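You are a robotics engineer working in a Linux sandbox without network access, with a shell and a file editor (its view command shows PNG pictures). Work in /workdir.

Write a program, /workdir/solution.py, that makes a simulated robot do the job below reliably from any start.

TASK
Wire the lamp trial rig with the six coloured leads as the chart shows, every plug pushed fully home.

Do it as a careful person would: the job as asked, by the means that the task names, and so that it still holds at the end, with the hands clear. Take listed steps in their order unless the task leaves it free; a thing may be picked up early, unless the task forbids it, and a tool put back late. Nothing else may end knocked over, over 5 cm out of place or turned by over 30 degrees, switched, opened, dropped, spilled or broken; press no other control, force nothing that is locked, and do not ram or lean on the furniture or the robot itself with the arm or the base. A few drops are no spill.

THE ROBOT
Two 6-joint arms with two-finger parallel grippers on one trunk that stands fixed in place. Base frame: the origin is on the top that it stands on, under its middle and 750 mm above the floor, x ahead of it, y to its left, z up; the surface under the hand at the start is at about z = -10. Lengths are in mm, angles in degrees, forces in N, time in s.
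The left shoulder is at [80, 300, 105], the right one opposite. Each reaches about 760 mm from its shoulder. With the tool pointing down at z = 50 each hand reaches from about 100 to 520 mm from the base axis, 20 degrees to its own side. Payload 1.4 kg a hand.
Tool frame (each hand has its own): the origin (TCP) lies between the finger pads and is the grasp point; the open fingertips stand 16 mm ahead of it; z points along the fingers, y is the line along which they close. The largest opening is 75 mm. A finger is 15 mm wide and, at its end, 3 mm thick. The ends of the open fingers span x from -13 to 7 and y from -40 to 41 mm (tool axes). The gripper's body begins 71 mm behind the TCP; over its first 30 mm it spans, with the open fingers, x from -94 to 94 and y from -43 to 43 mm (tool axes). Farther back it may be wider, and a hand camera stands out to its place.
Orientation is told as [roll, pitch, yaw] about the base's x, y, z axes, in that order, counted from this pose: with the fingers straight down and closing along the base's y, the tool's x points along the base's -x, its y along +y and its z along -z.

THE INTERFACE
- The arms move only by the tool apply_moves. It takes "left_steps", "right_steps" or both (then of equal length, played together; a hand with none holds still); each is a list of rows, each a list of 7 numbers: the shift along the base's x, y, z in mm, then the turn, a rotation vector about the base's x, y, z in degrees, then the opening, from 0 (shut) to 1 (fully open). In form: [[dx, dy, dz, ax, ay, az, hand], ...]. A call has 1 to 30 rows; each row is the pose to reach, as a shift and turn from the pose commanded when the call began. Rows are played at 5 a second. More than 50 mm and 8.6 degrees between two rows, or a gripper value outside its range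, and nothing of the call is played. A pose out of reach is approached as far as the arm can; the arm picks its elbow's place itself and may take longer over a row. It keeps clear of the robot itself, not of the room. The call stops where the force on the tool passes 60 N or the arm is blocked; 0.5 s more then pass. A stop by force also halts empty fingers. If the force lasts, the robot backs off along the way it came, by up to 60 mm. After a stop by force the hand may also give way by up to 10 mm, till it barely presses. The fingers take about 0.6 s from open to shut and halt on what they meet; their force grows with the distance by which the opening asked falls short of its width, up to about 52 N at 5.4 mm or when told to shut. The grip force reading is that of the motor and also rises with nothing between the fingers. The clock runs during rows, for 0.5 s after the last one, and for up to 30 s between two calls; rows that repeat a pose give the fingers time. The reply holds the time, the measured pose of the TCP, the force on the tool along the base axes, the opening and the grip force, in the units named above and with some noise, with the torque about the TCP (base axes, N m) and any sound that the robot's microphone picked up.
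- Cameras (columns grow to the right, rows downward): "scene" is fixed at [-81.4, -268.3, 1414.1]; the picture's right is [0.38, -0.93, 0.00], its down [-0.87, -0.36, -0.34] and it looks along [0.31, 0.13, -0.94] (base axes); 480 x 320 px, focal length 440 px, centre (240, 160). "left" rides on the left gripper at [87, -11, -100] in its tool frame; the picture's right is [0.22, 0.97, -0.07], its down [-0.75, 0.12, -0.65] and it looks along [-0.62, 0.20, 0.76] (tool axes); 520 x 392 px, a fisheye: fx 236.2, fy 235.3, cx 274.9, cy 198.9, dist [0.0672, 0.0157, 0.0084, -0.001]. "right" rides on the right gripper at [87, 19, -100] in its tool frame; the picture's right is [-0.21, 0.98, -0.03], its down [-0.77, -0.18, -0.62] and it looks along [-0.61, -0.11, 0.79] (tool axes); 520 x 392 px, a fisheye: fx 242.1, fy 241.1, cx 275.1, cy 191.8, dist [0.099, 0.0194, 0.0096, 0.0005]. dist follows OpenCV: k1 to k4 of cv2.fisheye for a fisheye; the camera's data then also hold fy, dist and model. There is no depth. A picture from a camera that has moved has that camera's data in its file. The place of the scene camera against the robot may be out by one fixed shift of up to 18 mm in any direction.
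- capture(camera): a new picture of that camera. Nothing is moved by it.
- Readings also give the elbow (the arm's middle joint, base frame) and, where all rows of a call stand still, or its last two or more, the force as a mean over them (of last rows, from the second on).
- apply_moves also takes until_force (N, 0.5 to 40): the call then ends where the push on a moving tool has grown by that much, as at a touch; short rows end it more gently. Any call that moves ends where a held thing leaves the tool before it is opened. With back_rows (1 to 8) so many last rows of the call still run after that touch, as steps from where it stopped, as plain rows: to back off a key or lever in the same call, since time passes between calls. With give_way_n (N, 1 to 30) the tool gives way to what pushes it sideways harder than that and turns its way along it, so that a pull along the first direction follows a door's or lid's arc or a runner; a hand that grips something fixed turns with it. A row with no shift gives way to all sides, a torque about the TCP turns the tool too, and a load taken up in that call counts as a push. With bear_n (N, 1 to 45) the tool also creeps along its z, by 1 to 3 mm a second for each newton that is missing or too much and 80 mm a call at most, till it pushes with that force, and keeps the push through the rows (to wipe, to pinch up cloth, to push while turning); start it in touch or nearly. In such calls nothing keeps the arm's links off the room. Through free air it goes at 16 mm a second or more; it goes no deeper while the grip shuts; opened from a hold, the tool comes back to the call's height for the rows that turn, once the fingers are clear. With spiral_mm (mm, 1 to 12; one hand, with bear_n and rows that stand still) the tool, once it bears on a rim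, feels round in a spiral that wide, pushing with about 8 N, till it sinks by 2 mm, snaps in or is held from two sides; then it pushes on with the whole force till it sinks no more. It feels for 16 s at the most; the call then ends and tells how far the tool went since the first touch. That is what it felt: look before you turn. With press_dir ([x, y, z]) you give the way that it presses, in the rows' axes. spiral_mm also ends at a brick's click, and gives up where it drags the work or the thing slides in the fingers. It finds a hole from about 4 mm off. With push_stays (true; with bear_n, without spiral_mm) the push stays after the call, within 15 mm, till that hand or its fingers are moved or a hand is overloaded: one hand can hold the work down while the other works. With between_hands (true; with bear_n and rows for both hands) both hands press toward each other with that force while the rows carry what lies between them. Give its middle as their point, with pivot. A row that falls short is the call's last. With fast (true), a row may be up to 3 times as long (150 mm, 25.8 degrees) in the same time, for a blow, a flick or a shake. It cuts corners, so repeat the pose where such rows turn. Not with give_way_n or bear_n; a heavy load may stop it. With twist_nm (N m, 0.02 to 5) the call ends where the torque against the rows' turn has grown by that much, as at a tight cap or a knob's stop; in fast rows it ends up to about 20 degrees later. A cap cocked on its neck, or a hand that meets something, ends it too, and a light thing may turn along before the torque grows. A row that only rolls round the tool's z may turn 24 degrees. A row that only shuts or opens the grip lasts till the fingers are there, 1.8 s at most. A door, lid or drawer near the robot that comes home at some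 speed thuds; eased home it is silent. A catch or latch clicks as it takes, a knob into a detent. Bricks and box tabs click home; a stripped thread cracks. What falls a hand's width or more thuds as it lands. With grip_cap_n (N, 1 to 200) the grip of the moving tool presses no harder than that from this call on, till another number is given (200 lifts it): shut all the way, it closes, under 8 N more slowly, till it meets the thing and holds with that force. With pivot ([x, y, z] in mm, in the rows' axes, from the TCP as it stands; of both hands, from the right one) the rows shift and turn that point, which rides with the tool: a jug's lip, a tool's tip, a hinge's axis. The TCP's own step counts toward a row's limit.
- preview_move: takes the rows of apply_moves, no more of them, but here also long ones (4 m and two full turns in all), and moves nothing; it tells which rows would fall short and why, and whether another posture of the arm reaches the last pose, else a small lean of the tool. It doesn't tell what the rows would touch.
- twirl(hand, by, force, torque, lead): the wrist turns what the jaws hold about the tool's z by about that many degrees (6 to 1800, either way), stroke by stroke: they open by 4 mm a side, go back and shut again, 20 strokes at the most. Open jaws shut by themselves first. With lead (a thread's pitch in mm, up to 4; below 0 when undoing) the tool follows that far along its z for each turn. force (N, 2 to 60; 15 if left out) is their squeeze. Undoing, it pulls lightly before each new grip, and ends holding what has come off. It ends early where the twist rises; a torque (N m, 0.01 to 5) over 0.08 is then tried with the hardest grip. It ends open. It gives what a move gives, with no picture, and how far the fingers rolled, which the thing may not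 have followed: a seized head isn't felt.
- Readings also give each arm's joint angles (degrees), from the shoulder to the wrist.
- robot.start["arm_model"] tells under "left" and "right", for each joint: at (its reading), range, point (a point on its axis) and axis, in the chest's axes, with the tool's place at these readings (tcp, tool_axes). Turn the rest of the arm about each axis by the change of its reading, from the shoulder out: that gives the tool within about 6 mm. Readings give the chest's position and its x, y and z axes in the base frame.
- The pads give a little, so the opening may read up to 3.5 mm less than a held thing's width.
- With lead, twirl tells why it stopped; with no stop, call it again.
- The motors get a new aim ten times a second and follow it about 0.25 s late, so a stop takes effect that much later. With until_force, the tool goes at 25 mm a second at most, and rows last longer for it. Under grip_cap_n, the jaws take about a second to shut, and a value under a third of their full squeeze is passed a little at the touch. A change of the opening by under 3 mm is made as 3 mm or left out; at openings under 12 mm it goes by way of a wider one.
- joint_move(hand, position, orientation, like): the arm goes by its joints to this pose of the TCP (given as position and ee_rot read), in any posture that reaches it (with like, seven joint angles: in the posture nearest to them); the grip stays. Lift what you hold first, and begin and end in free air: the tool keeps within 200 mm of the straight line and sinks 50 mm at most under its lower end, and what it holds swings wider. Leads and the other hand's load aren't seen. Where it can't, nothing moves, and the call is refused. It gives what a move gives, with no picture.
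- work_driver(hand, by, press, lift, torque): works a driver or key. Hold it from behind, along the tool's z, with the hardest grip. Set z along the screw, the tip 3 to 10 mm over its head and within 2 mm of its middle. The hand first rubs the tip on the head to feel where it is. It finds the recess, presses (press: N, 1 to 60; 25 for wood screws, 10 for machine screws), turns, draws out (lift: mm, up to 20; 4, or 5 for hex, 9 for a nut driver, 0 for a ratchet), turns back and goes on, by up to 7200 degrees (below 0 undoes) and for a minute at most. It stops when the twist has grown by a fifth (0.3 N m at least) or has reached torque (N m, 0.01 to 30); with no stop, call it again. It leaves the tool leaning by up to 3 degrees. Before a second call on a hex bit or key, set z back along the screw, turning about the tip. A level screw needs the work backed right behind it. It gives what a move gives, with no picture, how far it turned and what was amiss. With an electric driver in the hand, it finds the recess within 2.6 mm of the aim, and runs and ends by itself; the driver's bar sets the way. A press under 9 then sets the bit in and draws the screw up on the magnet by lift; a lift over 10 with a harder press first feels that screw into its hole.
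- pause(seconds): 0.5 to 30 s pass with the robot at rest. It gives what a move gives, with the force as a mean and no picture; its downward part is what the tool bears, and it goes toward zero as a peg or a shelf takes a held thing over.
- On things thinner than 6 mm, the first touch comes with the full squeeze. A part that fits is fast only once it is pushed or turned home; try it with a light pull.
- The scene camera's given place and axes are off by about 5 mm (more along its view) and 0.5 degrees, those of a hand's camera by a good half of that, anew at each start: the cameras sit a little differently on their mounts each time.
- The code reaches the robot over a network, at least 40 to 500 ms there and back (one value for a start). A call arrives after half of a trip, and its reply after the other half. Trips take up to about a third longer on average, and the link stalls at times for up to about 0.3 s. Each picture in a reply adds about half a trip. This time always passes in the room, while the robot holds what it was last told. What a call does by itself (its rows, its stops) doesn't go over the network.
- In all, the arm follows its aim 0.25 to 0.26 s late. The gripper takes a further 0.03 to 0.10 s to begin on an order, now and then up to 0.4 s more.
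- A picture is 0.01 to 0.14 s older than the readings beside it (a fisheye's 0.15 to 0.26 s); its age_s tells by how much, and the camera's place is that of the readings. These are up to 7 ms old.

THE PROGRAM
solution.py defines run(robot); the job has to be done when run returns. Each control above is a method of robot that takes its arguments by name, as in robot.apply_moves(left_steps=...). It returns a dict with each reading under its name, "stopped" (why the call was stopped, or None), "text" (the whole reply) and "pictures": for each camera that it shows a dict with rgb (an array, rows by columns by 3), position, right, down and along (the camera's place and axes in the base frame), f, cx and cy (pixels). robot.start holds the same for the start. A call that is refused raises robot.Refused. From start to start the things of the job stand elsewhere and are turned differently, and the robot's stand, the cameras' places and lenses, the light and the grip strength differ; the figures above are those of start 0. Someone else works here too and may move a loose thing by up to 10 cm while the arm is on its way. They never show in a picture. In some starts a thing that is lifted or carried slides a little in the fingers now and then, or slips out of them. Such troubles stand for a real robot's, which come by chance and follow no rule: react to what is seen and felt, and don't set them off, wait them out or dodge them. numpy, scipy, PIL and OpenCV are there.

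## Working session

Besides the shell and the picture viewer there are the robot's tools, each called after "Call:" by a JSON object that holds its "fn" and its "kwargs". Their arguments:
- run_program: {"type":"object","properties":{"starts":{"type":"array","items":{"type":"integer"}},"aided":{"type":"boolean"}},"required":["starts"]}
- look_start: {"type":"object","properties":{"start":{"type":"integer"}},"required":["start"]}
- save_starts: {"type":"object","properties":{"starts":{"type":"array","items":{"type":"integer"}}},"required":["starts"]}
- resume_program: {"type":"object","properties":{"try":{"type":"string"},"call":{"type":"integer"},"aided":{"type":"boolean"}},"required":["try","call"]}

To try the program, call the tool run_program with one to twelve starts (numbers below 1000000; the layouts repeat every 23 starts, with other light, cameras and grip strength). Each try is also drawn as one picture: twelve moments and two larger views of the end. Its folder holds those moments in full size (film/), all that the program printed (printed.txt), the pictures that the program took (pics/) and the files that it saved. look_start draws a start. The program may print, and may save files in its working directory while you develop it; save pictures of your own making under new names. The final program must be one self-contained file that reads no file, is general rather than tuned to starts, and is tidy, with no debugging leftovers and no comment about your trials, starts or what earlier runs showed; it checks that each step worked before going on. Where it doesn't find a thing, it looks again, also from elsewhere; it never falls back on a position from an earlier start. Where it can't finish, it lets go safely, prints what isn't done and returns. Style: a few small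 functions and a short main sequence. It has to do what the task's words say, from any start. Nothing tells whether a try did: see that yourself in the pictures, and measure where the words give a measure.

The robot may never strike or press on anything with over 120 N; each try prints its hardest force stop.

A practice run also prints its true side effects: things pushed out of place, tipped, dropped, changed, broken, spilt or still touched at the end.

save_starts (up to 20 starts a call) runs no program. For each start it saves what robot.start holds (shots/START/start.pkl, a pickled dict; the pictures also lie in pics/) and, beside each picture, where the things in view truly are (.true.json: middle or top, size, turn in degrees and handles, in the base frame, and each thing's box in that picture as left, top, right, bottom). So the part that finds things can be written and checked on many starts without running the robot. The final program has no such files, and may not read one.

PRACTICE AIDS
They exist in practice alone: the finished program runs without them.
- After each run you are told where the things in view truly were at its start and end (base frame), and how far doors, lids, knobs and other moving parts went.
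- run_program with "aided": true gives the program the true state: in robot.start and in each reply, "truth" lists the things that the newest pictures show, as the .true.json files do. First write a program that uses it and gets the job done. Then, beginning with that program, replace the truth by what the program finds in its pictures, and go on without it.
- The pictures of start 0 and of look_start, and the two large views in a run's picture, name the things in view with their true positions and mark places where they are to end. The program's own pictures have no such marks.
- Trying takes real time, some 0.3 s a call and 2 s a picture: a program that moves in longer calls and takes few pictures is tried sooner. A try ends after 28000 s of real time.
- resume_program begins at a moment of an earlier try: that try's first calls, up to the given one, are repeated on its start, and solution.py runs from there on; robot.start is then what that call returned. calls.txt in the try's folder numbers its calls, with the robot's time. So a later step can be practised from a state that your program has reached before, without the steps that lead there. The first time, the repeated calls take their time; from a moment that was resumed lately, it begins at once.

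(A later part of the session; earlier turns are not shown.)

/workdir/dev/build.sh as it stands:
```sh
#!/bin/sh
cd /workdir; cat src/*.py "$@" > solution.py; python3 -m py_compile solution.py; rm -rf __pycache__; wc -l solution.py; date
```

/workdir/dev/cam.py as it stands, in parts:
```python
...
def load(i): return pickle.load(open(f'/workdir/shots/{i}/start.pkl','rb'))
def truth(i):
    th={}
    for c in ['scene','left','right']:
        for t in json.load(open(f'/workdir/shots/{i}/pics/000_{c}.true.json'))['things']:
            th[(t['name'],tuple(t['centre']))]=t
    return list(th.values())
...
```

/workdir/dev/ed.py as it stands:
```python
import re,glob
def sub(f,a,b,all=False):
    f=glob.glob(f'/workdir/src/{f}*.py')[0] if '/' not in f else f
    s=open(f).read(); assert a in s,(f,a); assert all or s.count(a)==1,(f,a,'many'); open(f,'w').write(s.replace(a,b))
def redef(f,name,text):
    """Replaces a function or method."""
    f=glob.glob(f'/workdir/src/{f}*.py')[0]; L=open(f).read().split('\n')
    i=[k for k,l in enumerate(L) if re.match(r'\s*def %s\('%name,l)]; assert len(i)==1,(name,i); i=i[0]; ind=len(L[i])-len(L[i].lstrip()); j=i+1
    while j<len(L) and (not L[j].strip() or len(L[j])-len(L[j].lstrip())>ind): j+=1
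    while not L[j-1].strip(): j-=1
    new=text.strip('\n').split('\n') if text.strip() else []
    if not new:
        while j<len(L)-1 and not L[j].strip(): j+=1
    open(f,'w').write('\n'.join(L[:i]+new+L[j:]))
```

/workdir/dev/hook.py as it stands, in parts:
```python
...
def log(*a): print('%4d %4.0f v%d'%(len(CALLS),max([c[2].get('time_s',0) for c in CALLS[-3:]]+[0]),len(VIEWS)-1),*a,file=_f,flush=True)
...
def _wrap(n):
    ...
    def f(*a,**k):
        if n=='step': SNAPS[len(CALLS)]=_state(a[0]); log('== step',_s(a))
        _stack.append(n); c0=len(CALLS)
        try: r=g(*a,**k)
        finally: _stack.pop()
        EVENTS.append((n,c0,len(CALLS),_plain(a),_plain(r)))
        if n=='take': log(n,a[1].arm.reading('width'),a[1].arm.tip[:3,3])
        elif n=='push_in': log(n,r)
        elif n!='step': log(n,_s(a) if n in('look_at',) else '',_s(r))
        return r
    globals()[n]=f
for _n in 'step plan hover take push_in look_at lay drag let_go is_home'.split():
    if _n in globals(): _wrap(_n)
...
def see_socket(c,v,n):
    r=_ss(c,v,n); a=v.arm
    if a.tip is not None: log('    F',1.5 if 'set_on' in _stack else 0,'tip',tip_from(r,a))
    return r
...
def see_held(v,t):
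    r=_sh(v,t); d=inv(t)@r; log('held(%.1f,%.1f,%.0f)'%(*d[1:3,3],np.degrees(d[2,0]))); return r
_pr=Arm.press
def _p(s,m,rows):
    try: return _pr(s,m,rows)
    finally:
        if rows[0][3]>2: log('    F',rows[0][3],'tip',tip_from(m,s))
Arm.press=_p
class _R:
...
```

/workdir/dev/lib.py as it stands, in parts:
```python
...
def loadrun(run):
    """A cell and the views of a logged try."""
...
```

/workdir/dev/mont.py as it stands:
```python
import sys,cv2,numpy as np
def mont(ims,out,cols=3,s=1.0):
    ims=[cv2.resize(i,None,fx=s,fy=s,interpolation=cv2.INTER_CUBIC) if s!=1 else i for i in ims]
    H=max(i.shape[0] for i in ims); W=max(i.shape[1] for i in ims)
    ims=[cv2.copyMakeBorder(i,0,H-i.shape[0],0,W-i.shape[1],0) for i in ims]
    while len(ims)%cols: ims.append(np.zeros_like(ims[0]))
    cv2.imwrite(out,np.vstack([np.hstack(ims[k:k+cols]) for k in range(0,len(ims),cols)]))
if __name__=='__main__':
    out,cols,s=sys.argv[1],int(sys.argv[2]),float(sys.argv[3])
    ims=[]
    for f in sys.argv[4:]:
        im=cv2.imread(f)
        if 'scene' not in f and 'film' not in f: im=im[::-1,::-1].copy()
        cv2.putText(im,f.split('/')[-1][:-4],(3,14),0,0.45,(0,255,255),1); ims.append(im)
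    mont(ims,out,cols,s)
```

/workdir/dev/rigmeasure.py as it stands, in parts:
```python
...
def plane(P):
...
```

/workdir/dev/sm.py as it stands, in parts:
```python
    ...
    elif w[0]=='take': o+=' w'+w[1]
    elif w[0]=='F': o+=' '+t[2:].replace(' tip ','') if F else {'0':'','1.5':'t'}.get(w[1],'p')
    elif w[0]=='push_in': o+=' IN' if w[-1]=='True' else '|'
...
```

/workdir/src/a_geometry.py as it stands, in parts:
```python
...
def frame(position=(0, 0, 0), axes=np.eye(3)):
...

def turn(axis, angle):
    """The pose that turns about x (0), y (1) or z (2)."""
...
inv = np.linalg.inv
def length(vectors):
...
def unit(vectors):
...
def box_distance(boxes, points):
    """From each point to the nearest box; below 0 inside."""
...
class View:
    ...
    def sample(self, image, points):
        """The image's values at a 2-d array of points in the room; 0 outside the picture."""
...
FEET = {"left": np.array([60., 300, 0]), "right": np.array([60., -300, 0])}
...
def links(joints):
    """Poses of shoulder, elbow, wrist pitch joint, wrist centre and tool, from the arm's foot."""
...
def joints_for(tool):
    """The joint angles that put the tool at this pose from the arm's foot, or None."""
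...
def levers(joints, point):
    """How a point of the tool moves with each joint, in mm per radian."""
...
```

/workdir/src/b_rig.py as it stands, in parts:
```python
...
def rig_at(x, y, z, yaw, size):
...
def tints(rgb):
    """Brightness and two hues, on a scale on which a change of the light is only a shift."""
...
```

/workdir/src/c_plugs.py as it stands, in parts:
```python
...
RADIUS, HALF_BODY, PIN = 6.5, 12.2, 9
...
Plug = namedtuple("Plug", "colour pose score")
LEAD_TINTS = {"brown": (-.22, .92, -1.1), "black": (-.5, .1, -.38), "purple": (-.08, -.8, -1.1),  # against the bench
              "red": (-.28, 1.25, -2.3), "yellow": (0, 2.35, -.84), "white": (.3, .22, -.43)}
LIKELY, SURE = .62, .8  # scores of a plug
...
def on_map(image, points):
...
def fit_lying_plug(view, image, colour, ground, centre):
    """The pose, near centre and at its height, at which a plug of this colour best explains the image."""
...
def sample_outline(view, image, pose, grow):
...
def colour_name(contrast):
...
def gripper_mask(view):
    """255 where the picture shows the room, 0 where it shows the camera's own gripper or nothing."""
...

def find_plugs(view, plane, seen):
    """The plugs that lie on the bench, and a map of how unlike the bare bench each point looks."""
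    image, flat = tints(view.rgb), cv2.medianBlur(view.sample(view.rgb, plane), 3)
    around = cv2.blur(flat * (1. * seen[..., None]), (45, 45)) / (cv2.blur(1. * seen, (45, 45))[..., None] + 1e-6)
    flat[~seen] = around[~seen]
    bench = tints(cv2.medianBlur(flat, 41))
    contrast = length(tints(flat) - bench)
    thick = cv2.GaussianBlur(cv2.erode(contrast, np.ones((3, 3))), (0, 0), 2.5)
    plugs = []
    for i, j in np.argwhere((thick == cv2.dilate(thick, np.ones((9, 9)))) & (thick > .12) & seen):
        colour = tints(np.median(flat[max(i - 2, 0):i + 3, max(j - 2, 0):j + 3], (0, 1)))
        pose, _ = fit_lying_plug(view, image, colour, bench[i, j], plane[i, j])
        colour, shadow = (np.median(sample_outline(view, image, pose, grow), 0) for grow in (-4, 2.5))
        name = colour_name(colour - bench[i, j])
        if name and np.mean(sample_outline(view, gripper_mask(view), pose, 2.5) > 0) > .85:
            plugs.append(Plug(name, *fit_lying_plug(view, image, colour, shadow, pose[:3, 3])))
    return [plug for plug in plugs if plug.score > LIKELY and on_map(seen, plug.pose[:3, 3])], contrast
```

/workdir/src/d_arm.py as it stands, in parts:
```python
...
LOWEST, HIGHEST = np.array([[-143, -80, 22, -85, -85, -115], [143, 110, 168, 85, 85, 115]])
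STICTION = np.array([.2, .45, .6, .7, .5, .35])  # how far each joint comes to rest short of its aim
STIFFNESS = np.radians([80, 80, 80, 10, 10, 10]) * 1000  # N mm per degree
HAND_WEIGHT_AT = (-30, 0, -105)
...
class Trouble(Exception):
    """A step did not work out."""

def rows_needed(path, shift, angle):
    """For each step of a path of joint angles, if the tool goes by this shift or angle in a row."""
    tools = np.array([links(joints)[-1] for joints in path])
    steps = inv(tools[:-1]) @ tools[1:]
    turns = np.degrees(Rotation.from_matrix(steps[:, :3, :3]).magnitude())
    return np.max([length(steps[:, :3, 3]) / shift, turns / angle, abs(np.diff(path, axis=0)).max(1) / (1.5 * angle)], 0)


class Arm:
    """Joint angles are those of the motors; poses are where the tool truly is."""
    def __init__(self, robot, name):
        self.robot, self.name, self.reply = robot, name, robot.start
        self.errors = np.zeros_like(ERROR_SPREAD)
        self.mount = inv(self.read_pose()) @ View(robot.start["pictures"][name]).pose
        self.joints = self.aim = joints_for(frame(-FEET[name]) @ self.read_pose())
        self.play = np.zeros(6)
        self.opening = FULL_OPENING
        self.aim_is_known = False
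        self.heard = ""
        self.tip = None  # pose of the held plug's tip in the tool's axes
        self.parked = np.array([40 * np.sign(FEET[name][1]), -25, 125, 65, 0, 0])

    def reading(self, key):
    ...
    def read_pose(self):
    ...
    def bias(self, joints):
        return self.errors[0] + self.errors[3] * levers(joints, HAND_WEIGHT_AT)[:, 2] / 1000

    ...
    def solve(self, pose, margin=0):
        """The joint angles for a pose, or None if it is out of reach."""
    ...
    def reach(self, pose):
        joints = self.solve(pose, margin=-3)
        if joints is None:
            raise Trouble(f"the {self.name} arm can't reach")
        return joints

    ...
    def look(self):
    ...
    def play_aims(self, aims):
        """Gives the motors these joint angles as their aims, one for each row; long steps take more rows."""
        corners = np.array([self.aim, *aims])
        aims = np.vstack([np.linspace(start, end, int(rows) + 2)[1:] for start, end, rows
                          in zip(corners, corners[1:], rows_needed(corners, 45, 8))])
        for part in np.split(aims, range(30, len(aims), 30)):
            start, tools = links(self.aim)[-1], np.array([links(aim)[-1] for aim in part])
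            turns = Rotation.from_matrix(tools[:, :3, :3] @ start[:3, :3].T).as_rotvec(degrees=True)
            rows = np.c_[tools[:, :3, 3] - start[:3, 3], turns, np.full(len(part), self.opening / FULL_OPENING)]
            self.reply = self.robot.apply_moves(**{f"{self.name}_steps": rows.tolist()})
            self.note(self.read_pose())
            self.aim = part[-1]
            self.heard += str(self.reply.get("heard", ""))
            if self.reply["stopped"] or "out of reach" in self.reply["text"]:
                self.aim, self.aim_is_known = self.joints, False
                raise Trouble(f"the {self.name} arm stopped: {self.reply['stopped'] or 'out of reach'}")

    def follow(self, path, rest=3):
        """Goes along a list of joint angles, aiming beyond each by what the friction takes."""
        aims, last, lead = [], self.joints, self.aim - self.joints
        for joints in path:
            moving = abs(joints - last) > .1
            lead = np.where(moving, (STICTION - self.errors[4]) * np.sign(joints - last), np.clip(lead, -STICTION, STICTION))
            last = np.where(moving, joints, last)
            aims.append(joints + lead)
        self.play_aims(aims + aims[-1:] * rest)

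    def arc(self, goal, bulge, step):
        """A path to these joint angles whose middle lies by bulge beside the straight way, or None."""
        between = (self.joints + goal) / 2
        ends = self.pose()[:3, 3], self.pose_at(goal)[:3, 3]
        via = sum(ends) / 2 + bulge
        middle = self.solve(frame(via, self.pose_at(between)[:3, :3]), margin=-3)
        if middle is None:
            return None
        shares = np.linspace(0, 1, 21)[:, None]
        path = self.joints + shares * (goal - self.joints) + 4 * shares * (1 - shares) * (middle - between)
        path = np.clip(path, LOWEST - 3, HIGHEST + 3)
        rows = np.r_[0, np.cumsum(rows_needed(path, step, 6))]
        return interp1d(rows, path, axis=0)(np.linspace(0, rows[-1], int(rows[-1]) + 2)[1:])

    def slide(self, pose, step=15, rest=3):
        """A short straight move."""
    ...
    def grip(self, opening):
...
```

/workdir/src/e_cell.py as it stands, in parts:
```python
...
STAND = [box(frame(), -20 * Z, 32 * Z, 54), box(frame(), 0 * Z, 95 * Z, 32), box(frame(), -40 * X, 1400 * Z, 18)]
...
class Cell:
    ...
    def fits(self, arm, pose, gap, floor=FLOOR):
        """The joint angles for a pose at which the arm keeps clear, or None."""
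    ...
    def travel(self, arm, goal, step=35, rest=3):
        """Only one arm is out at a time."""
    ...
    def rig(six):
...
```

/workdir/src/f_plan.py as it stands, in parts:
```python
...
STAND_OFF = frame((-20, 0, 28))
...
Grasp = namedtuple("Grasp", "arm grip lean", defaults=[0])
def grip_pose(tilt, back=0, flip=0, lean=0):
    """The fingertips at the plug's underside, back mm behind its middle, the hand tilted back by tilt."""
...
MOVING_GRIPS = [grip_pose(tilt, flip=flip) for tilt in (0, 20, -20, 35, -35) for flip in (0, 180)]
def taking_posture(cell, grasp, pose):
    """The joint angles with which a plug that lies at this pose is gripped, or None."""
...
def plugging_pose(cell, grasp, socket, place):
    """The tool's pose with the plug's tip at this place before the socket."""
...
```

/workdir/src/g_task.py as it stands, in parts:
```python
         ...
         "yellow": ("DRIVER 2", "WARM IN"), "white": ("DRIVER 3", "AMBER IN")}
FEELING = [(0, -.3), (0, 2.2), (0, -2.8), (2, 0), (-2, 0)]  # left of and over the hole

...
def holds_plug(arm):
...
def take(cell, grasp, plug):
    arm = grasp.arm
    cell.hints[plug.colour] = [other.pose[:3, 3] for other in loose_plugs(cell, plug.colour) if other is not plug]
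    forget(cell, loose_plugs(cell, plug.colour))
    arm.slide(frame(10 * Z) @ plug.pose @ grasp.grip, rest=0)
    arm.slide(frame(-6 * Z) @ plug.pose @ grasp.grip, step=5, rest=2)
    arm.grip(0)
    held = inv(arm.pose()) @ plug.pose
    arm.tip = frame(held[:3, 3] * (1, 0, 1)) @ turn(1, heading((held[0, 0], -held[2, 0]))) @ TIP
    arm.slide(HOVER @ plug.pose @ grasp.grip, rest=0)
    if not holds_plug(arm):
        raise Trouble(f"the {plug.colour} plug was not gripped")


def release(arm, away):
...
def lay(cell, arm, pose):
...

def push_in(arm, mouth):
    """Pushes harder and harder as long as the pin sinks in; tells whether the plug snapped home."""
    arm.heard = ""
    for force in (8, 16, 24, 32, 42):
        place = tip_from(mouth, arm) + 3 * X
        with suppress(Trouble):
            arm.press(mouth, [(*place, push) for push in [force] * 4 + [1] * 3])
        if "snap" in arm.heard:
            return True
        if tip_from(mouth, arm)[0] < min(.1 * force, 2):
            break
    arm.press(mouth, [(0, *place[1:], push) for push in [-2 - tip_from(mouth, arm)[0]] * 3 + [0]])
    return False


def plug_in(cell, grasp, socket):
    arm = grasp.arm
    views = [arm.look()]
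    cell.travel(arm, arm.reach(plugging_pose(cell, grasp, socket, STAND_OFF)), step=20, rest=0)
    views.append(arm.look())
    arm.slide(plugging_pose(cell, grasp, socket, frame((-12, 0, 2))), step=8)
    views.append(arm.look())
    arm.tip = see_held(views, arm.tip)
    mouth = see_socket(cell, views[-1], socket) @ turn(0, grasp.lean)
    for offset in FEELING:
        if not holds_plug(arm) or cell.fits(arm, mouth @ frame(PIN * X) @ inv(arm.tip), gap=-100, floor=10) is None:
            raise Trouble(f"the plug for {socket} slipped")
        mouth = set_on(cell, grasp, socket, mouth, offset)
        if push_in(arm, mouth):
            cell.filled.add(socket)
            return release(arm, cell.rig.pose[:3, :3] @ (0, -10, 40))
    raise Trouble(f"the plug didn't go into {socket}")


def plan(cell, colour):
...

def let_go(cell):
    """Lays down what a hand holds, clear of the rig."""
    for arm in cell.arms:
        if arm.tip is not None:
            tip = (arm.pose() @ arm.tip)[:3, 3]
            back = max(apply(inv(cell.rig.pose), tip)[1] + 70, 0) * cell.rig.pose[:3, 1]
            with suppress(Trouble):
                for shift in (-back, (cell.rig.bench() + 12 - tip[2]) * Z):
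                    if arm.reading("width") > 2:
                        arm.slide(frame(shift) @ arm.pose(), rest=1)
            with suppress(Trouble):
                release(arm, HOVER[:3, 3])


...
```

View /workdir/v/a.png

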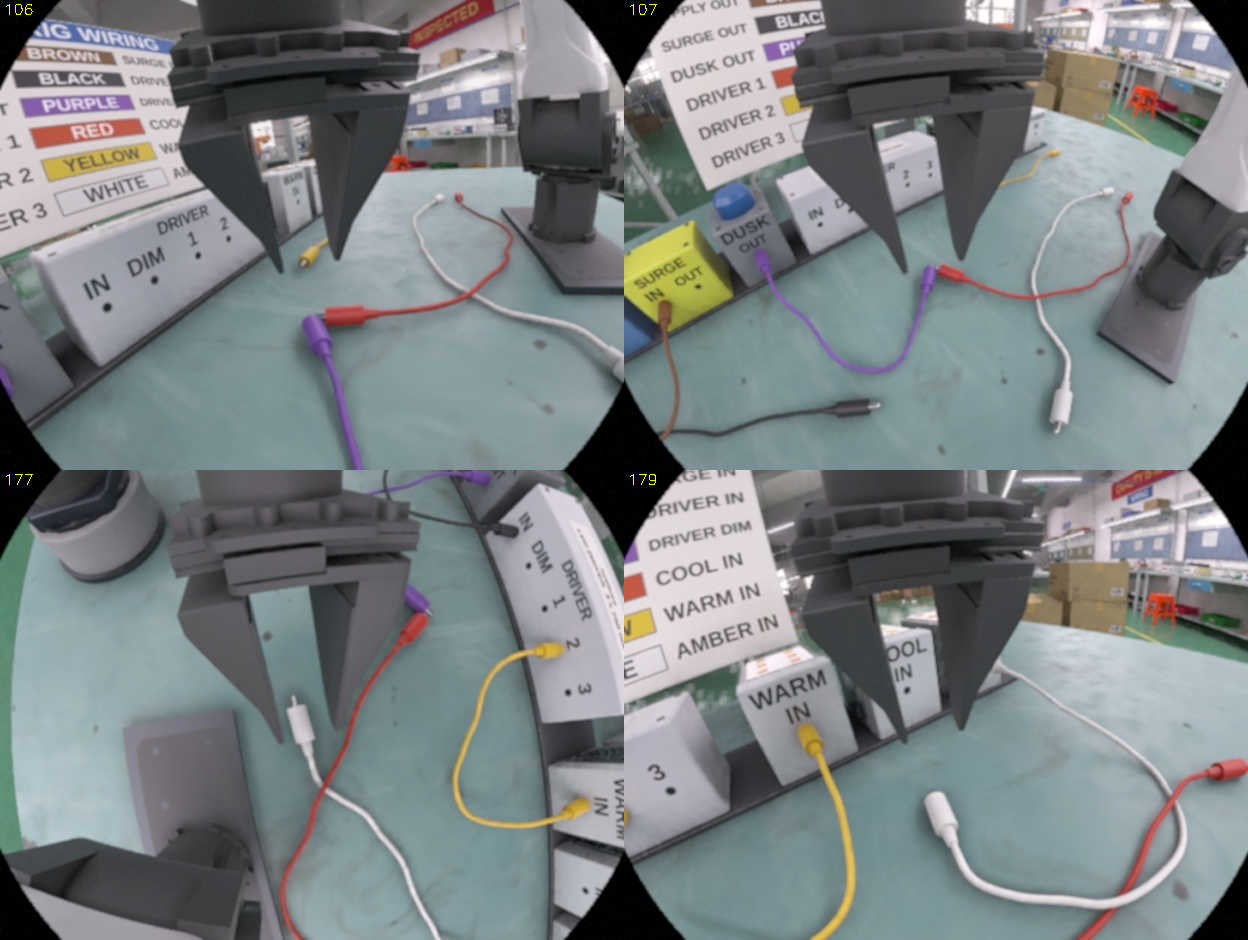

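```bash
cd /workdir && cat dev/t_det.py; python3 - <<'E'
import sys; sys.path.insert(0,'dev')
from ed import *
redef('c','find_plugs','''
def blobs(contrast):
    """Cells of the map at which something thick has the colour of a lead."""
    cells = []
    for tint in unit(np.array(list(LEAD_TINTS.values()))):
        thick = cv2.GaussianBlur(cv2.erode(np.maximum(3 * contrast @ tint - 2 * length(contrast), 0), None), (0, 0), 2.5)
        cells += [cell for cell in np.argwhere((thick == cv2.dilate(thick, np.ones((9, 9)))) & (thick > .1))
                  if all(length(cell - other) > 3 for other in cells)]
    return cells


def find_plugs(view, plane, seen):
    """The plugs that lie on the bench, and a map of how unlike the bare bench each point looks."""
    image, flat = tints(view.rgb), cv2.medianBlur(view.sample(view.rgb, plane), 3)
    around = cv2.blur(flat * (1. * seen[..., None]), (45, 45)) / (cv2.blur(1. * seen, (45, 45))[..., None] + 1e-6)
    flat[~seen] = around[~seen]
    bench = tints(cv2.medianBlur(flat, 41))
    contrast = (tints(flat) - bench) * seen[..., None]
    plugs = []
    for i, j in blobs(contrast):
        colour = tints(np.median(flat[max(i - 2, 0):i + 3, max(j - 2, 0):j + 3], (0, 1)))
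        pose, _ = fit_lying_plug(view, image, colour, bench[i, j], plane[i, j])
        colour, shadow = (np.median(sample_outline(view, image, pose, grow), 0) for grow in (-4, 2.5))
        name = colour_name(colour - bench[i, j])
        if name and np.mean(sample_outline(view, gripper_mask(view), pose, 2.5) > 0) > .85:
            plugs.append(Plug(name, *fit_lying_plug(view, image, colour, shadow, pose[:3, 3])))
    return [plug for plug in plugs if plug.score > LIKELY and on_map(seen, plug.pose[:3, 3])], length(contrast)
''')
sub('d','''STICTION = np.array([.2, .45, .6, .7, .5, .35])  # how far each joint comes to rest short of its aim
''','')
sub('d','''def rows_needed(''','''def loads(joints):
    """The lever of the hand's weight on each joint, in metres."""
    return levers(joints, HAND_WEIGHT_AT)[:, 2] / 1000


def friction(joints):
    """How far each joint comes to rest short of its aim."""
    return (.25, .1, .4, .7, .7, .55) + abs(loads(joints)) * (0, 2.4, 1.4, 0, 0, 0)


def rows_needed(''')
sub('d','self.errors[3] * levers(joints, HAND_WEIGHT_AT)[:, 2] / 1000','self.errors[3] * loads(joints)')
redef('d','follow','''
    def follow(self, path, rest=3):
        """Goes along a list of joint angles, aiming beyond each by what the friction takes."""
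        aims, last, ways = [], self.joints, np.clip((self.aim - self.joints) / friction(self.joints), -1, 1)
        for joints in path:
            moving = abs(joints - last) > .1
            ways, last = np.where(moving, np.sign(joints - last), ways), np.where(moving, joints, last)
            aims.append(joints + ways * (friction(joints) - self.errors[4]))
        self.play_aims(aims + aims[-1:] * rest)
''')
redef('d','press','''
    def run_up(self, pose, way):
        """Backs off, then comes along this way to a pose with every joint on the move, so that none sticks."""
        goal = self.reach(pose)
        stroke = goal - self.reach(frame(-way) @ pose)
        stroke = np.sign(stroke) * np.maximum(abs(stroke), .8)
        self.follow([self.joints - .7 * stroke] * 2 + [goal - stroke, *np.linspace(goal - stroke, goal, 7)], rest=2)

    def push(self, force, lead):
        """Pushes for a moment with the held plug; lead is how far the aim lies beyond the joints otherwise."""
        rest = self.joints + lead
        self.play_aims([rest + levers(self.joints, self.tip[:3, 3]) @ force / STIFFNESS] * 4 + [rest] * 3)
''')
E
```

```text
"""Collects detections, labelled by the truth."""
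from lib import *
import lib
def collect(run,every=1):
    c,V,C=loadrun(run); out=[]; miss=[]
    for i,v in enumerate(V):
        if v.tip is not None or i%every: continue
        c.plugs=[]; c.filled=v.filled; ws=c.note_bench(v); v.found=c.plugs; v.ws=ws
        v.T=[(t['name'].split()[0],np.array(t['centre'])) for t in C[v.call-1][2].get('truth',[]) if 'plug' in t['name']]
    W=[(i,v) for i,v in enumerate(V) if hasattr(v,'found')]
    pr=np.array([[*p.pose[:2,3],*t[:2]] for i,v in W for p in v.found for n,t in v.T if n==p.colour and p.score>.78 and length(t[:2]-p.pose[:2,3])<35])
    M=cv2.estimateAffinePartial2D(pr[:,2:].copy(),pr[:,:2].copy())[0]; z0=np.median([t[2] for i,v in W[:24] for n,t in v.T])
    for i,v in W:
        T=[(n,np.r_[M@[*t[:2],1],c.rig.bench()+6.5+t[2]-z0],t[2]-z0) for n,t in v.T]
        for p in v.found:
            m=[(n,dz) for n,t,dz in T if length(t[:2]-p.pose[:2,3])<12+2*dz and dz<20]; out.append((run,i,v,p,m[0][0] if m else None))
        for n,t,dz in T:
            if dz<20 and on_map(v.ws,t) and not any(length(t[:2]-p.pose[:2,3])<12+2*dz for p in v.found): miss.append((run,i,v,Plug(n,frame(t),dz/100),'miss'))
    return out,miss
def crop(run,i,v,p,lab,n=110):
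    x,y=v.pixels(p.pose[:3,3]); k=length((p.pose-v.pose)[:3,3])/120; M=np.array([[k,0,n/2-k*x],[0,k,n/2-k*y]]); im=cv2.warpAffine((255*(v.rgb[...,::-1]/255.)**.75).astype(np.uint8),M,(n,n),flags=cv2.INTER_CUBIC)
    for q in v.pixels(apply(p.pose,[(0,0,0),(21*(lab!='miss'),0,0)])): cv2.circle(im,tuple((M@[*q,1]).astype(int)),1,(0,0,255),-1)
    cv2.putText(im,'%s/%d %s %.2f'%(run.split('start')[1],i,p.colour[:2],p.score),(1,10),0,.36,(0,255,255)); return im
if __name__=='__main__':
    O=[];Ms=[]
    for run in sys.argv[1:]: o,m=collect(run); O+=o; Ms+=m
    for n in LEAD_TINTS: print(n,np.percentile([o[3].score for o in O if o[4]==n] or [0],[0,5,50]),sum(o[4]==n for o in O),'wrong',[o[3].colour for o in O if o[4]==n and o[3].colour!=n],'missed',sum(m[3].colour==n for m in Ms))
    F=sorted([o for o in O if o[4]!=o[3].colour],key=lambda o:-o[3].score); print(len(F),len(Ms))
    mont([crop(*o) for o in F[:42]+Ms[::len(Ms)//42+1]],'/workdir/v/a.png',14)
```

```bash
cd /workdir && cat dev/fake.py dev/t_plan2.py; grep -n "at its end" runs/015*/dev.txt | cut -c1-300; python3 - <<'E'
import pickle,glob
for f in sorted(glob.glob('runs/01[45]*/log.pkl')):
    D=pickle.load(open(f,'rb'))
    for k,(n,kw,r) in enumerate(D['calls']):
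        if 'out of reach' in r.get('text','') or (r.get('stopped') and 'blocked' not in r['stopped']):
            a=list(kw)[0].split('_')[0]; print(f,k,len(list(kw.values())[0]),r[a+'_joint angles'],[l[:230] for l in r['text'].split('\n') if 'reach' in l or 'stop' in l][:1])
E
```

```text
"""Kinematic stand-in for the robot, for offline checks of the planner."""
from lib import *
class Fake:
    Refused=type('Refused',(Exception,),{})
    def __init__(s,i):
        s.start=load(i); s.rows=0; s.calls=0; s.w={h:75 for h in FEET}
        s.T={h:nudge([*s.start[h+'_position'],*s.start[h+'_ee_rot']])@turn(1,180) for h in FEET}
        s.M={h:inv(s.T[h])@View(s.start['pictures'][h]).pose for h in FEET}
    def reply(s):
        r={'stopped':None,'text':''}; s.calls+=1
        for h,T in s.T.items(): r.update({h+'_position':T[:3,3].copy(),h+'_ee_rot':Rotation.from_matrix((T@turn(1,180))[:3,:3]).as_euler('xyz',degrees=True),h+'_width':s.w[h]})
        return r
    def apply_moves(s,**k):
        for h in FEET:
            if h+'_steps' in k:
                R=np.array(k[h+'_steps']); d=np.diff(np.vstack([np.zeros(7),R]),axis=0); s.rows+=len(R)
                if length(d[:,:3]).max()>50 or length(d[:,3:6]).max()>8.6: print('TOO FAR',length(d[:,:3]).max(),length(d[:,3:6]).max())
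                s.T[h]=frame(s.T[h][:3,3]+R[-1,:3],Rotation.from_rotvec(R[-1,3:6],degrees=True).as_matrix()@s.T[h][:3,:3]); s.w[h]=max(R[-1,6]*75,12.3)
        return s.reply()
    def joint_move(s,hand,position,orientation): s.T[hand]=nudge([*position,*orientation])@turn(1,180); return s.reply()
    def capture(s,camera):
        P=s.T[camera]@s.M[camera]; return {'pictures':{camera:dict(s.start['pictures'][camera],position=P[:3,3],right=P[:3,0],down=P[:3,1],along=P[:3,2])}}
def rigs():
    f='/workdir/dev/rigs.pkl'
    if not os.path.exists(f): pickle.dump([spot_rig([View(p) for p in load(i)['pictures'].values()]) for i in range(23)],open(f,'wb'))
    return pickle.load(open(f,'rb'))
import lib
from fake import *
R=rigs()
W={'brown':("SUPPLY OUT","SURGE IN"),'black':("SURGE OUT","DRIVER IN"),'purple':("DUSK OUT","DRIVER DIM"),'red':("DRIVER 1","COOL IN"),'yellow':("DRIVER 2","WARM IN"),'white':("DRIVER 3","AMBER IN")}
for i in range(23):
    T=[t for t in truth(i) if 'plug' in t['name']]; R[i][2]=np.median([t['centre'][2] for t in T])+35.5
    lib.spot_rig=lambda v:R[i]; f=Fake(i); c=Cell(f); t0=time.time(); c.park(c.arms[1]); c.park(c.arms[0]); c.margin=15
    print('%2d'%i,' '.join(''.join(a.name[0] for a,g in ways_to_plug(c,s)).replace('lll','L').replace('rrr','R') or '--' for s in SOCKETS),end=' | ')
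    for col,ss in W.items():
        P=[Plug(col,frame(t['centre'][:2]+[c.bench+RADIUS])@turn(2,t['yaw']+90),1) for t in T if t['name'].startswith(col)]
        if len(P)<2: continue
        P.sort(key=lambda p:apply(inv(c.rig),p.pose[:3,3])[0]); o=col[:2]+':'
        for k,(p,s,side) in enumerate(zip(P,ss,(1,-1))):
            if p.pose[:3,0]@unit((p.pose-P[1-k].pose)[:3,3])<0: p=p._replace(pose=p.pose@turn(2,180))
            g=plan_plugging(c,p,s,side)
            if g: o+=g.arm.name[0].upper()
            else:
                m=plan_moving(c,p,s,side,None)
                o+='(%s%d,%d)'%(m[0].arm.name[0],heading((inv(p.pose)@m[1])[:3,0]),length((m[1]-p.pose)[:3,3])) if m else '(X%s)'%p.pose[:2,3]
        print(o,end=' ')
    print('%.0fs'%(time.time()-t0))
runs/015_start4/dev.txt:213: 484  713 v164 EXTRA {'left hand out of reach, approached as far as the arm can': 'row 13 (row 13: joint 4 at its end (1 is at the shoulder); short by 16.0 mm and 6.0 degrees)'} None
runs/015_start1/log.pkl 501 8 [-3.6, -24.7, 0.0, 144.6, 31.9, 88.0, 2.7] ["right hand out of reach, approached as far as the arm can: row 3 (row 3: the arm would meet the robot's body; short by 17.0 mm and 0.0 degrees)"]
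runs/015_start4/log.pkl 300 3 [50.5, 30.1, 0.0, 93.7, 45.2, 117.4, 30.1] ['stops so far: 1, the hardest at 163 N']
runs/015_start4/log.pkl 483 30 [28.8, -22.2, 0.0, 124.6, 87.4, 106.7, 91.7] ['left hand out of reach, approached as far as the arm can: row 13 (row 13: joint 4 at its end (1 is at the shoulder); short by 16.0 mm and 6.0 degrees)']
runs/015_start4/log.pkl 506 4 [-1.9, -2.9, 0.0, 117.2, 63.9, 53.4, -92.2] ['stops so far: 1, the hardest at 163 N']
```

```bash
cd /workdir && cat > dev/t.py <<'E'
exec(open('/workdir/dev/lib.py').read())
D=pickle.load(open('runs/015_start4/log.pkl','rb')); name='left'
print([j['range'] for j in D['start']['arm_model']['left']['joints']] if 'joints' in D['start']['arm_model']['left'] else D['start']['arm_model']['left'])
a=Arm(type('R',(),dict(start=D['start'])),name); aim=a.aim
for k,(n,kw,r) in enumerate(D['calls'][:484]):
    if n=='joint_move' and kw['hand']==name: aim=last
    if n=='apply_moves' and name+'_steps' in kw:
        T=links(aim)[-1]; rows=np.array(kw[name+'_steps'])
        aims=np.array([joints_for(frame(T[:3,3]+w[:3],Rotation.from_rotvec(w[3:6],degrees=True).as_matrix()@T[:3,:3])) for w in rows]); aim=aims[-1]
        a.reply=r; last=q=joints_for(frame(-FEET[name])@a.read_pose())
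        if r['stopped']: aim=q
        if k==481: print(aim-q)
print(aims[8:18].round(0)); print(q)
from cam import truth
for i in range(23):
    print(i,' '.join('%s(%.0f,%.0f|%.0f)'%(t['name'][:2],*t['centre'][:2],t['yaw']+90) for t in truth(i) if 'plug' in t['name'] and (box_distance(STAND,np.array([t['centre']]))[0]<30 or min(length(f-t['centre']) for f in FEET.values())>480)))
E
python3 dev/t.py
```

```text
{'at': [0.64, 25.84, 0.0, 69.45, 85.45, 89.5, 0.72], 'range': [[-148.0, 173.0], [-88.0, 118.0], [0.0, 0.0], [2.0, 175.0], [-88.0, 88.0], [2.0, 178.0], [-118.0, 118.0]], 'point': [[60.0, 300.0, -40.9], [80.0, 299.8, 0.0], [80.0, 299.8, 0.0], [195.1, 298.5, 237.6], [444.5, 295.7, 274.8], [483.1, 295.3, 200.3], [443.1, 295.4, 165.5]], 'axis': [[0.0, 0.0, -1.0], [0.0112, 0.9999, 0.0], [0.0, 0.0, 0.0], [0.0112, 0.9999, 0.0], [0.0112, 0.9999, 0.0], [0.9999, -0.0112, -0.0128], [0.0129, 0.0086, 0.9999]], 'slides': [False, False, False, False, False, False, False], 'tcp': [397.4, 294.2, 35.1], 'tool_axes': [[-0.9999, -0.0015, 0.0129], [-0.0016, 1.0, -0.0086], [-0.0129, -0.0086, -0.9999]]}
[-0.07  1.17 -0.01 -0.26  0.36 -0.24]
[[-49. -15. 120.  84.  19. -96.]
 [-43. -18. 122.  86.  18. -95.]
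 [-36. -20. 124.  87.  17. -94.]
 [-29. -22. 125.  88.  16. -92.]
 [-21. -24. 126.  89.  15. -89.]
 [-12. -25. 126.  89.  14. -85.]
 [ -3. -26. 126.  89.  13. -81.]
 [  6. -27. 125.  89.  12. -77.]
 [ 15. -27. 125.  89.  11. -72.]
 [ 24. -27. 124.  89.  10. -67.]]
[-28.84 -22.06 124.56  87.38  16.65 -91.73]
0 
1 bl(91,-166|261) pu(108,173|99)
2 
3 
4 
5 
6 ye(659,-495|139)
7 re(131,-408|237)
8 
9 
10 
11 
12 
13 bl(95,-185|109)
14 
15 bl(128,264|111)
16 
17 
18 
19 bl(88,167|103)
20 ye(627,-494|103) wh(518,-617|67)
21 bl(119,-174|-46)
22 re(122,-230|108)
```

```bash
cd /workdir && python3 - <<'E'
import sys; sys.path.insert(0,'dev')
from ed import *
sub('d','joints = self.solve(pose, margin=-3)','joints = self.solve(pose, margin=-4)')
sub('d','corners = np.array([self.aim, *aims])','corners = np.array([self.aim, *np.clip(aims, LOWEST - 2.5, HIGHEST + 2.5)])')
sub('d','np.clip(path, LOWEST - 3, HIGHEST + 3)','np.clip(path, LOWEST - 2.5, HIGHEST + 2.5)')
sub('d','''        self.tip = None  # pose of the held plug's tip in the tool's axes
''','''        self.tip = None  # pose of the held plug's tip in the tool's axes
        self.taken_at = None  # pose of the tool when it took that plug
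''')
sub('g','FEELING = [(0, -.3), (0, 2.2), (0, -2.8), (2, 0), (-2, 0)]','FEELING = [(0, -.7), (0, -3), (0, 1.6), (-2.2, -.7), (2.2, -.7)]')
redef('g','set_on','''
def set_on(arm, mouth, place, drift):
    """Brings the pin's tip to a place from the mouth; drift, how far it lands from its aim, is renewed."""
    for _ in range(4):
        arm.run_up(mouth @ frame(place - drift) @ inv(arm.tip), 12 * mouth[:3, 0])
        miss = tip_from(mouth, arm) - place
        drift += miss * (place[0] < 0, .8, .8)
        if length(drift) > 20:
            raise Trouble("the pin is held off the socket")
        if length(miss[1:]) < 1 - min(place[0], 0) / 2:
            break
''')
redef('g','push_in','''
def push_in(arm, mouth):
    """Pushes harder and harder as long as the pin sinks in; tells whether the plug snapped home."""
    arm.heard, lead, depths = "", arm.aim - arm.joints, []
    for force in (7, 17, 25, 33, 42, 48):
        with suppress(Trouble):
            arm.push(force * mouth[:3, 0], lead)
        depths.append(tip_from(mouth, arm)[0])
        if "snap" in arm.heard or depths[-1] - depths[0] < min(.07 * (force - 7), 1.8):
            break
    return "snap" in arm.heard
''')
redef('g','plug_in','''
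def plug_in(cell, grasp, socket):
    arm, drift = grasp.arm, np.zeros(3)
    views = [arm.look()]
    cell.travel(arm, arm.reach(plugging_pose(cell, grasp, socket, STAND_OFF)), step=20, rest=0)
    views.append(arm.look())
    set_on(arm, see_socket(cell, views[-1], socket) @ turn(0, grasp.lean), (-9, 0, 0), drift)
    views.append(arm.look())
    arm.tip = see_held(views, arm.tip)
    mouth = see_socket(cell, views[-1], socket) @ turn(0, grasp.lean)
    for offset in FEELING:
        if not holds_plug(arm) or cell.fits(arm, mouth @ frame(PIN * X) @ inv(arm.tip), gap=-100, floor=10) is None:
            raise Trouble(f"the plug for {socket} slipped")
        set_on(arm, mouth, (2.5, *offset), drift)
        if push_in(arm, mouth):
            cell.filled.add(socket)
            return release(arm, cell.rig.pose[:3, :3] @ (0, -10, 40))
    raise Trouble(f"the plug didn't go into {socket}")
''')
sub('g','''    arm.grip(0)
''','''    arm.taken_at = plug.pose @ grasp.grip
    arm.grip(0)
''')
redef('g','let_go','''
def let_go(cell):
    """Lays what a hand holds back where it was taken."""
    for arm in cell.arms:
        with suppress(Trouble):
            if arm.opening == 0 and arm.reading("width") > 2:
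                arm.slide(arm.pose() @ arm.tip @ frame(-25 * X) @ inv(arm.tip), step=8, rest=1)
                lay(cell, arm, arm.taken_at)
        with suppress(Trouble):
            if arm.opening == 0:
                release(arm, 30 * Z)
''')
sub('dev/hook.py','''_pr=Arm.press
def _p(s,m,rows):
    try: return _pr(s,m,rows)
    finally:
        if rows[0][3]>2: log('    F',rows[0][3],'tip',tip_from(m,s))
Arm.press=_p''','''_tf=tip_from
def tip_from(m,a):
    r=_tf(m,a)
    if _stack[-1] in('set_on','push_in'): log('    F',1.5 if _stack[-1]=='set_on' else 'p','tip',r)
    return r''')
sub('dev/hook.py',"let_go is_home","let_go is_home set_on")
sub('dev/hook.py',"elif n!='step':","elif n not in('step','set_on'):")
sub('dev/sm.py',".replace(' tip ','')",".replace(' tip ','').replace('1.5[','t[')")
E
dev/build.sh dev/hook.py
cat > dev/t_reach.py <<'E'
exec(open('/workdir/dev/lib.py').read())
c,V,C=loadrun('016_start3'); c.rig=rig_at(900,0,c.rig.pose[2,3],0,1)
for a in c.arms: a.errors*=0
xs=np.arange(-150,720,25); ys=np.arange(-850,1,25); ims=[]
for grips in (MOVING_GRIPS,[grip_pose(t,flip=f,lean=l) for t in (0,25,-25,48,-48) for f in (0,180) for l in (0,25,-25)]):
    M=np.array([[np.mean([any(taking_posture(c,Grasp(a,g),frame((x,y,c.rig.bench()+6.5))@turn(2,h)) is not None for a in c.arms[::-1] if length(FEET[a.name][:2]-(x,y))<720 for g in grips) for h in (0,45,90,135)]) for y in ys] for x in xs])
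    im=cv2.cvtColor(cv2.resize((M*255).astype(np.uint8),None,fx=12,fy=12,interpolation=0),cv2.COLOR_GRAY2BGR)
    for x in range(0,700,100):
        for y in range(-800,1,100): cv2.circle(im,(int((y+850)/25*12+6),int((x+150)/25*12+6)),2,(0,0,255),-1)
    ims.append(im[::-1,::-1].copy())
mont(ims,'v/b.png',2)
E
nohup python3 dev/t_reach.py > /tmp/reach.log 2>&1 &
```

```text
1150 solution.py
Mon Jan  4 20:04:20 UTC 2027
```

Call:
{"fn": "run_program", "kwargs": {"starts": [3,4,7], "aided": true}}

```text
start 3: the program ran to its end; ended at 886 s after 378 calls; force stops 0; side effects: none; picture: runs/019_start3/film.png
truly, at the start (base frame, mm): brown rig lead middle [390.0, 204.0, -1.0]; brown lead plug middle [332.0, 308.0, 3.0], turned -118.0 degrees; brown lead plug middle [348.0, 75.0, 3.0], turned -31.0 degrees; black rig lead middle [176.0, 189.0, -1.0]; black lead plug middle [203.0, 338.0, 3.0], turned 171.0 degrees; black lead plug middle [153.0, 41.0, 3.0], turned -4.0 degrees; purple rig lead middle [243.0, 140.0, 0.0]; purple lead plug middle [151.0, 252.0, 3.0], turned -120.0 degrees; purple lead plug middle [304.0, 9.0, 2.0], turned 17.0 degrees; red rig lead middle [201.0, -310.0, -1.0]; red lead plug middle [196.0, -109.0, 2.0], turned -18.0 degrees; red lead plug middle [155.0, -504.0, 2.0], turned 146.0 degrees; yellow rig lead middle [377.0, -297.0, -1.0]; yellow lead plug middle [397.0, -152.0, 3.0], turned -33.0 degrees; yellow lead plug middle [384.0, -451.0, 3.0], turned 180.0 degrees; white rig lead middle [285.0, -252.0, -1.0]
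truly, at the end (base frame, mm): brown rig lead middle [341.0, 252.0, 27.0]; brown lead plug middle [419.0, 302.0, 38.0], turned 70.0 degrees; brown lead plug middle [419.0, 212.0, 38.0], turned -91.0 degrees; black rig lead middle [344.0, 85.0, 29.0]; black lead plug middle [419.0, 172.0, 38.0], turned -78.0 degrees; black lead plug middle [419.0, 14.0, 38.0], turned -93.0 degrees; purple rig lead middle [344.0, 27.0, 27.0]; purple lead plug middle [419.0, 94.0, 39.0], turned -96.0 degrees; purple lead plug middle [419.0, -27.0, 38.0], turned 92.0 degrees; red rig lead middle [340.0, -220.0, 19.0]; red lead plug middle [419.0, -73.0, 38.0], turned -87.0 degrees; red lead plug middle [420.0, -355.0, 39.0], turned -88.0 degrees; yellow rig lead middle [349.0, -202.0, 29.0]; yellow lead plug middle [419.0, -114.0, 38.0], turned -86.0 degrees; yellow lead plug middle [420.0, -263.0, 39.0], turned -82.0 degrees; white rig lead middle [343.0, -299.0, 21.0]
not done: []

start 4: the program ran to its end; ended at 933 s after 397 calls; force stops 0; side effects: none; picture: runs/019_start4/film.png
truly, at the start (base frame, mm): brown rig lead middle [339.0, 50.0, -4.0]; brown lead plug middle [313.0, 195.0, 0.0], turned -162.0 degrees; brown lead plug middle [358.0, -95.0, 0.0], turned 7.0 degrees; black rig lead middle [272.0, 163.0, -4.0]; black lead plug middle [336.0, 306.0, 0.0], turned -21.0 degrees; purple rig lead middle [238.0, 136.0, -3.0]; purple lead plug middle [197.0, 272.0, 0.0], turned -157.0 degrees; red rig lead middle [150.0, -285.0, -3.0]; red lead plug middle [258.0, -142.0, 0.0], turned -74.0 degrees; red lead plug middle [156.0, -477.0, 0.0], turned 178.0 degrees; yellow rig lead middle [335.0, -386.0, -4.0]; yellow lead plug middle [327.0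, -230.0, 0.0], turned 180.0 degrees; yellow lead plug middle [338.0, -541.0, 0.0], turned -12.0 degrees; white rig lead middle [191.0, -271.0, -4.0]; white lead plug middle [193.0, -463.0, 0.0], turned 153.0 degrees
truly, at the end (base frame, mm): brown rig lead middle [314.0, 185.0, 25.0]; brown lead plug middle [394.0, 229.0, 36.0], turned 86.0 degrees; brown lead plug middle [391.0, 139.0, 36.0], turned -93.0 degrees; black rig lead middle [310.0, 18.0, 25.0]; black lead plug middle [389.0, 97.0, 36.0], turned -72.0 degrees; purple rig lead middle [312.0, -48.0, 23.0]; purple lead plug middle [387.0, 20.0, 36.0], turned 83.0 degrees; red rig lead middle [299.0, -289.0, 13.0]; red lead plug middle [381.0, -147.0, 37.0], turned -92.0 degrees; red lead plug middle [371.0, -428.0, 36.0], turned -109.0 degrees; yellow rig lead middle [301.0, -267.0, 21.0]; yellow lead plug middle [380.0, -188.0, 36.0], turned -69.0 degrees; yellow lead plug middle [375.0, -336.0, 36.0], turned -95.0 degrees; white rig lead middle [296.0, -378.0, 22.0]; white lead plug middle [379.0, -230.0, 36.0], turned -92.0 degrees; white lead plug middle [369.0, -520.0, 36.0], turned -97.0 degrees
not done: []

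start 7: the program ran to its end; ended at 1077 s after 429 calls; force stops 0; side effects: none; picture: runs/019_start7/film.png
truly, at the start (base frame, mm): brown rig lead middle [388.0, 144.0, 0.0]; brown lead plug middle [338.0, 256.0, 4.0], turned 178.0 degrees; brown lead plug middle [342.0, 26.0, 4.0], turned -52.0 degrees; black rig lead middle [185.0, 175.0, 0.0]; black lead plug middle [156.0, 25.0, 4.0], turned 154.0 degrees; purple rig lead middle [301.0, 210.0, 0.0]; purple lead plug middle [275.0, 351.0, 4.0], turned -150.0 degrees; purple lead plug middle [293.0, 64.0, 4.0], turned -9.0 degrees; red rig lead middle [193.0, -213.0, 0.0]; red lead plug middle [260.0, -28.0, 4.0], turned -58.0 degrees; red lead plug middle [131.0, -408.0, 4.0], turned 147.0 degrees; yellow rig lead middle [314.0, -316.0, 0.0]; yellow lead plug middle [308.0, -164.0, 4.0], turned -171.0 degrees; yellow lead plug middle [343.0, -464.0, 4.0], turned 1.0 degrees; white rig lead middle [246.0, -305.0, 0.0]; white lead plug middle [240.0, -99.0, 4.0], turned -177.0 degrees
truly, at the end (base frame, mm): brown rig lead middle [345.0, 243.0, 27.0]; brown lead plug middle [423.0, 299.0, 40.0], turned -86.0 degrees; brown lead plug middle [415.0, 209.0, 40.0], turned -98.0 degrees; black rig lead middle [328.0, 91.0, 30.0]; black lead plug middle [411.0, 169.0, 40.0], turned -93.0 degrees; black lead plug middle [398.0, 13.0, 40.0], turned -91.0 degrees; purple rig lead middle [324.0, 34.0, 28.0]; purple lead plug middle [405.0, 91.0, 40.0], turned -95.0 degrees; purple lead plug middle [394.0, -28.0, 40.0], turned 90.0 degrees; red rig lead middle [243.0, -197.0, 11.0]; red lead plug middle [390.0, -75.0, 40.0], turned -92.0 degrees; red lead plug middle [141.0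, -373.0, 4.0], turned 157.0 degrees; yellow rig lead middle [305.0, -187.0, 20.0]; yellow lead plug middle [387.0, -116.0, 40.0], turned 12.0 degrees; yellow lead plug middle [374.0, -264.0, 40.0], turned -97.0 degrees; white rig lead middle [295.0, -296.0, 22.0]
not done: ['COOL IN']
```

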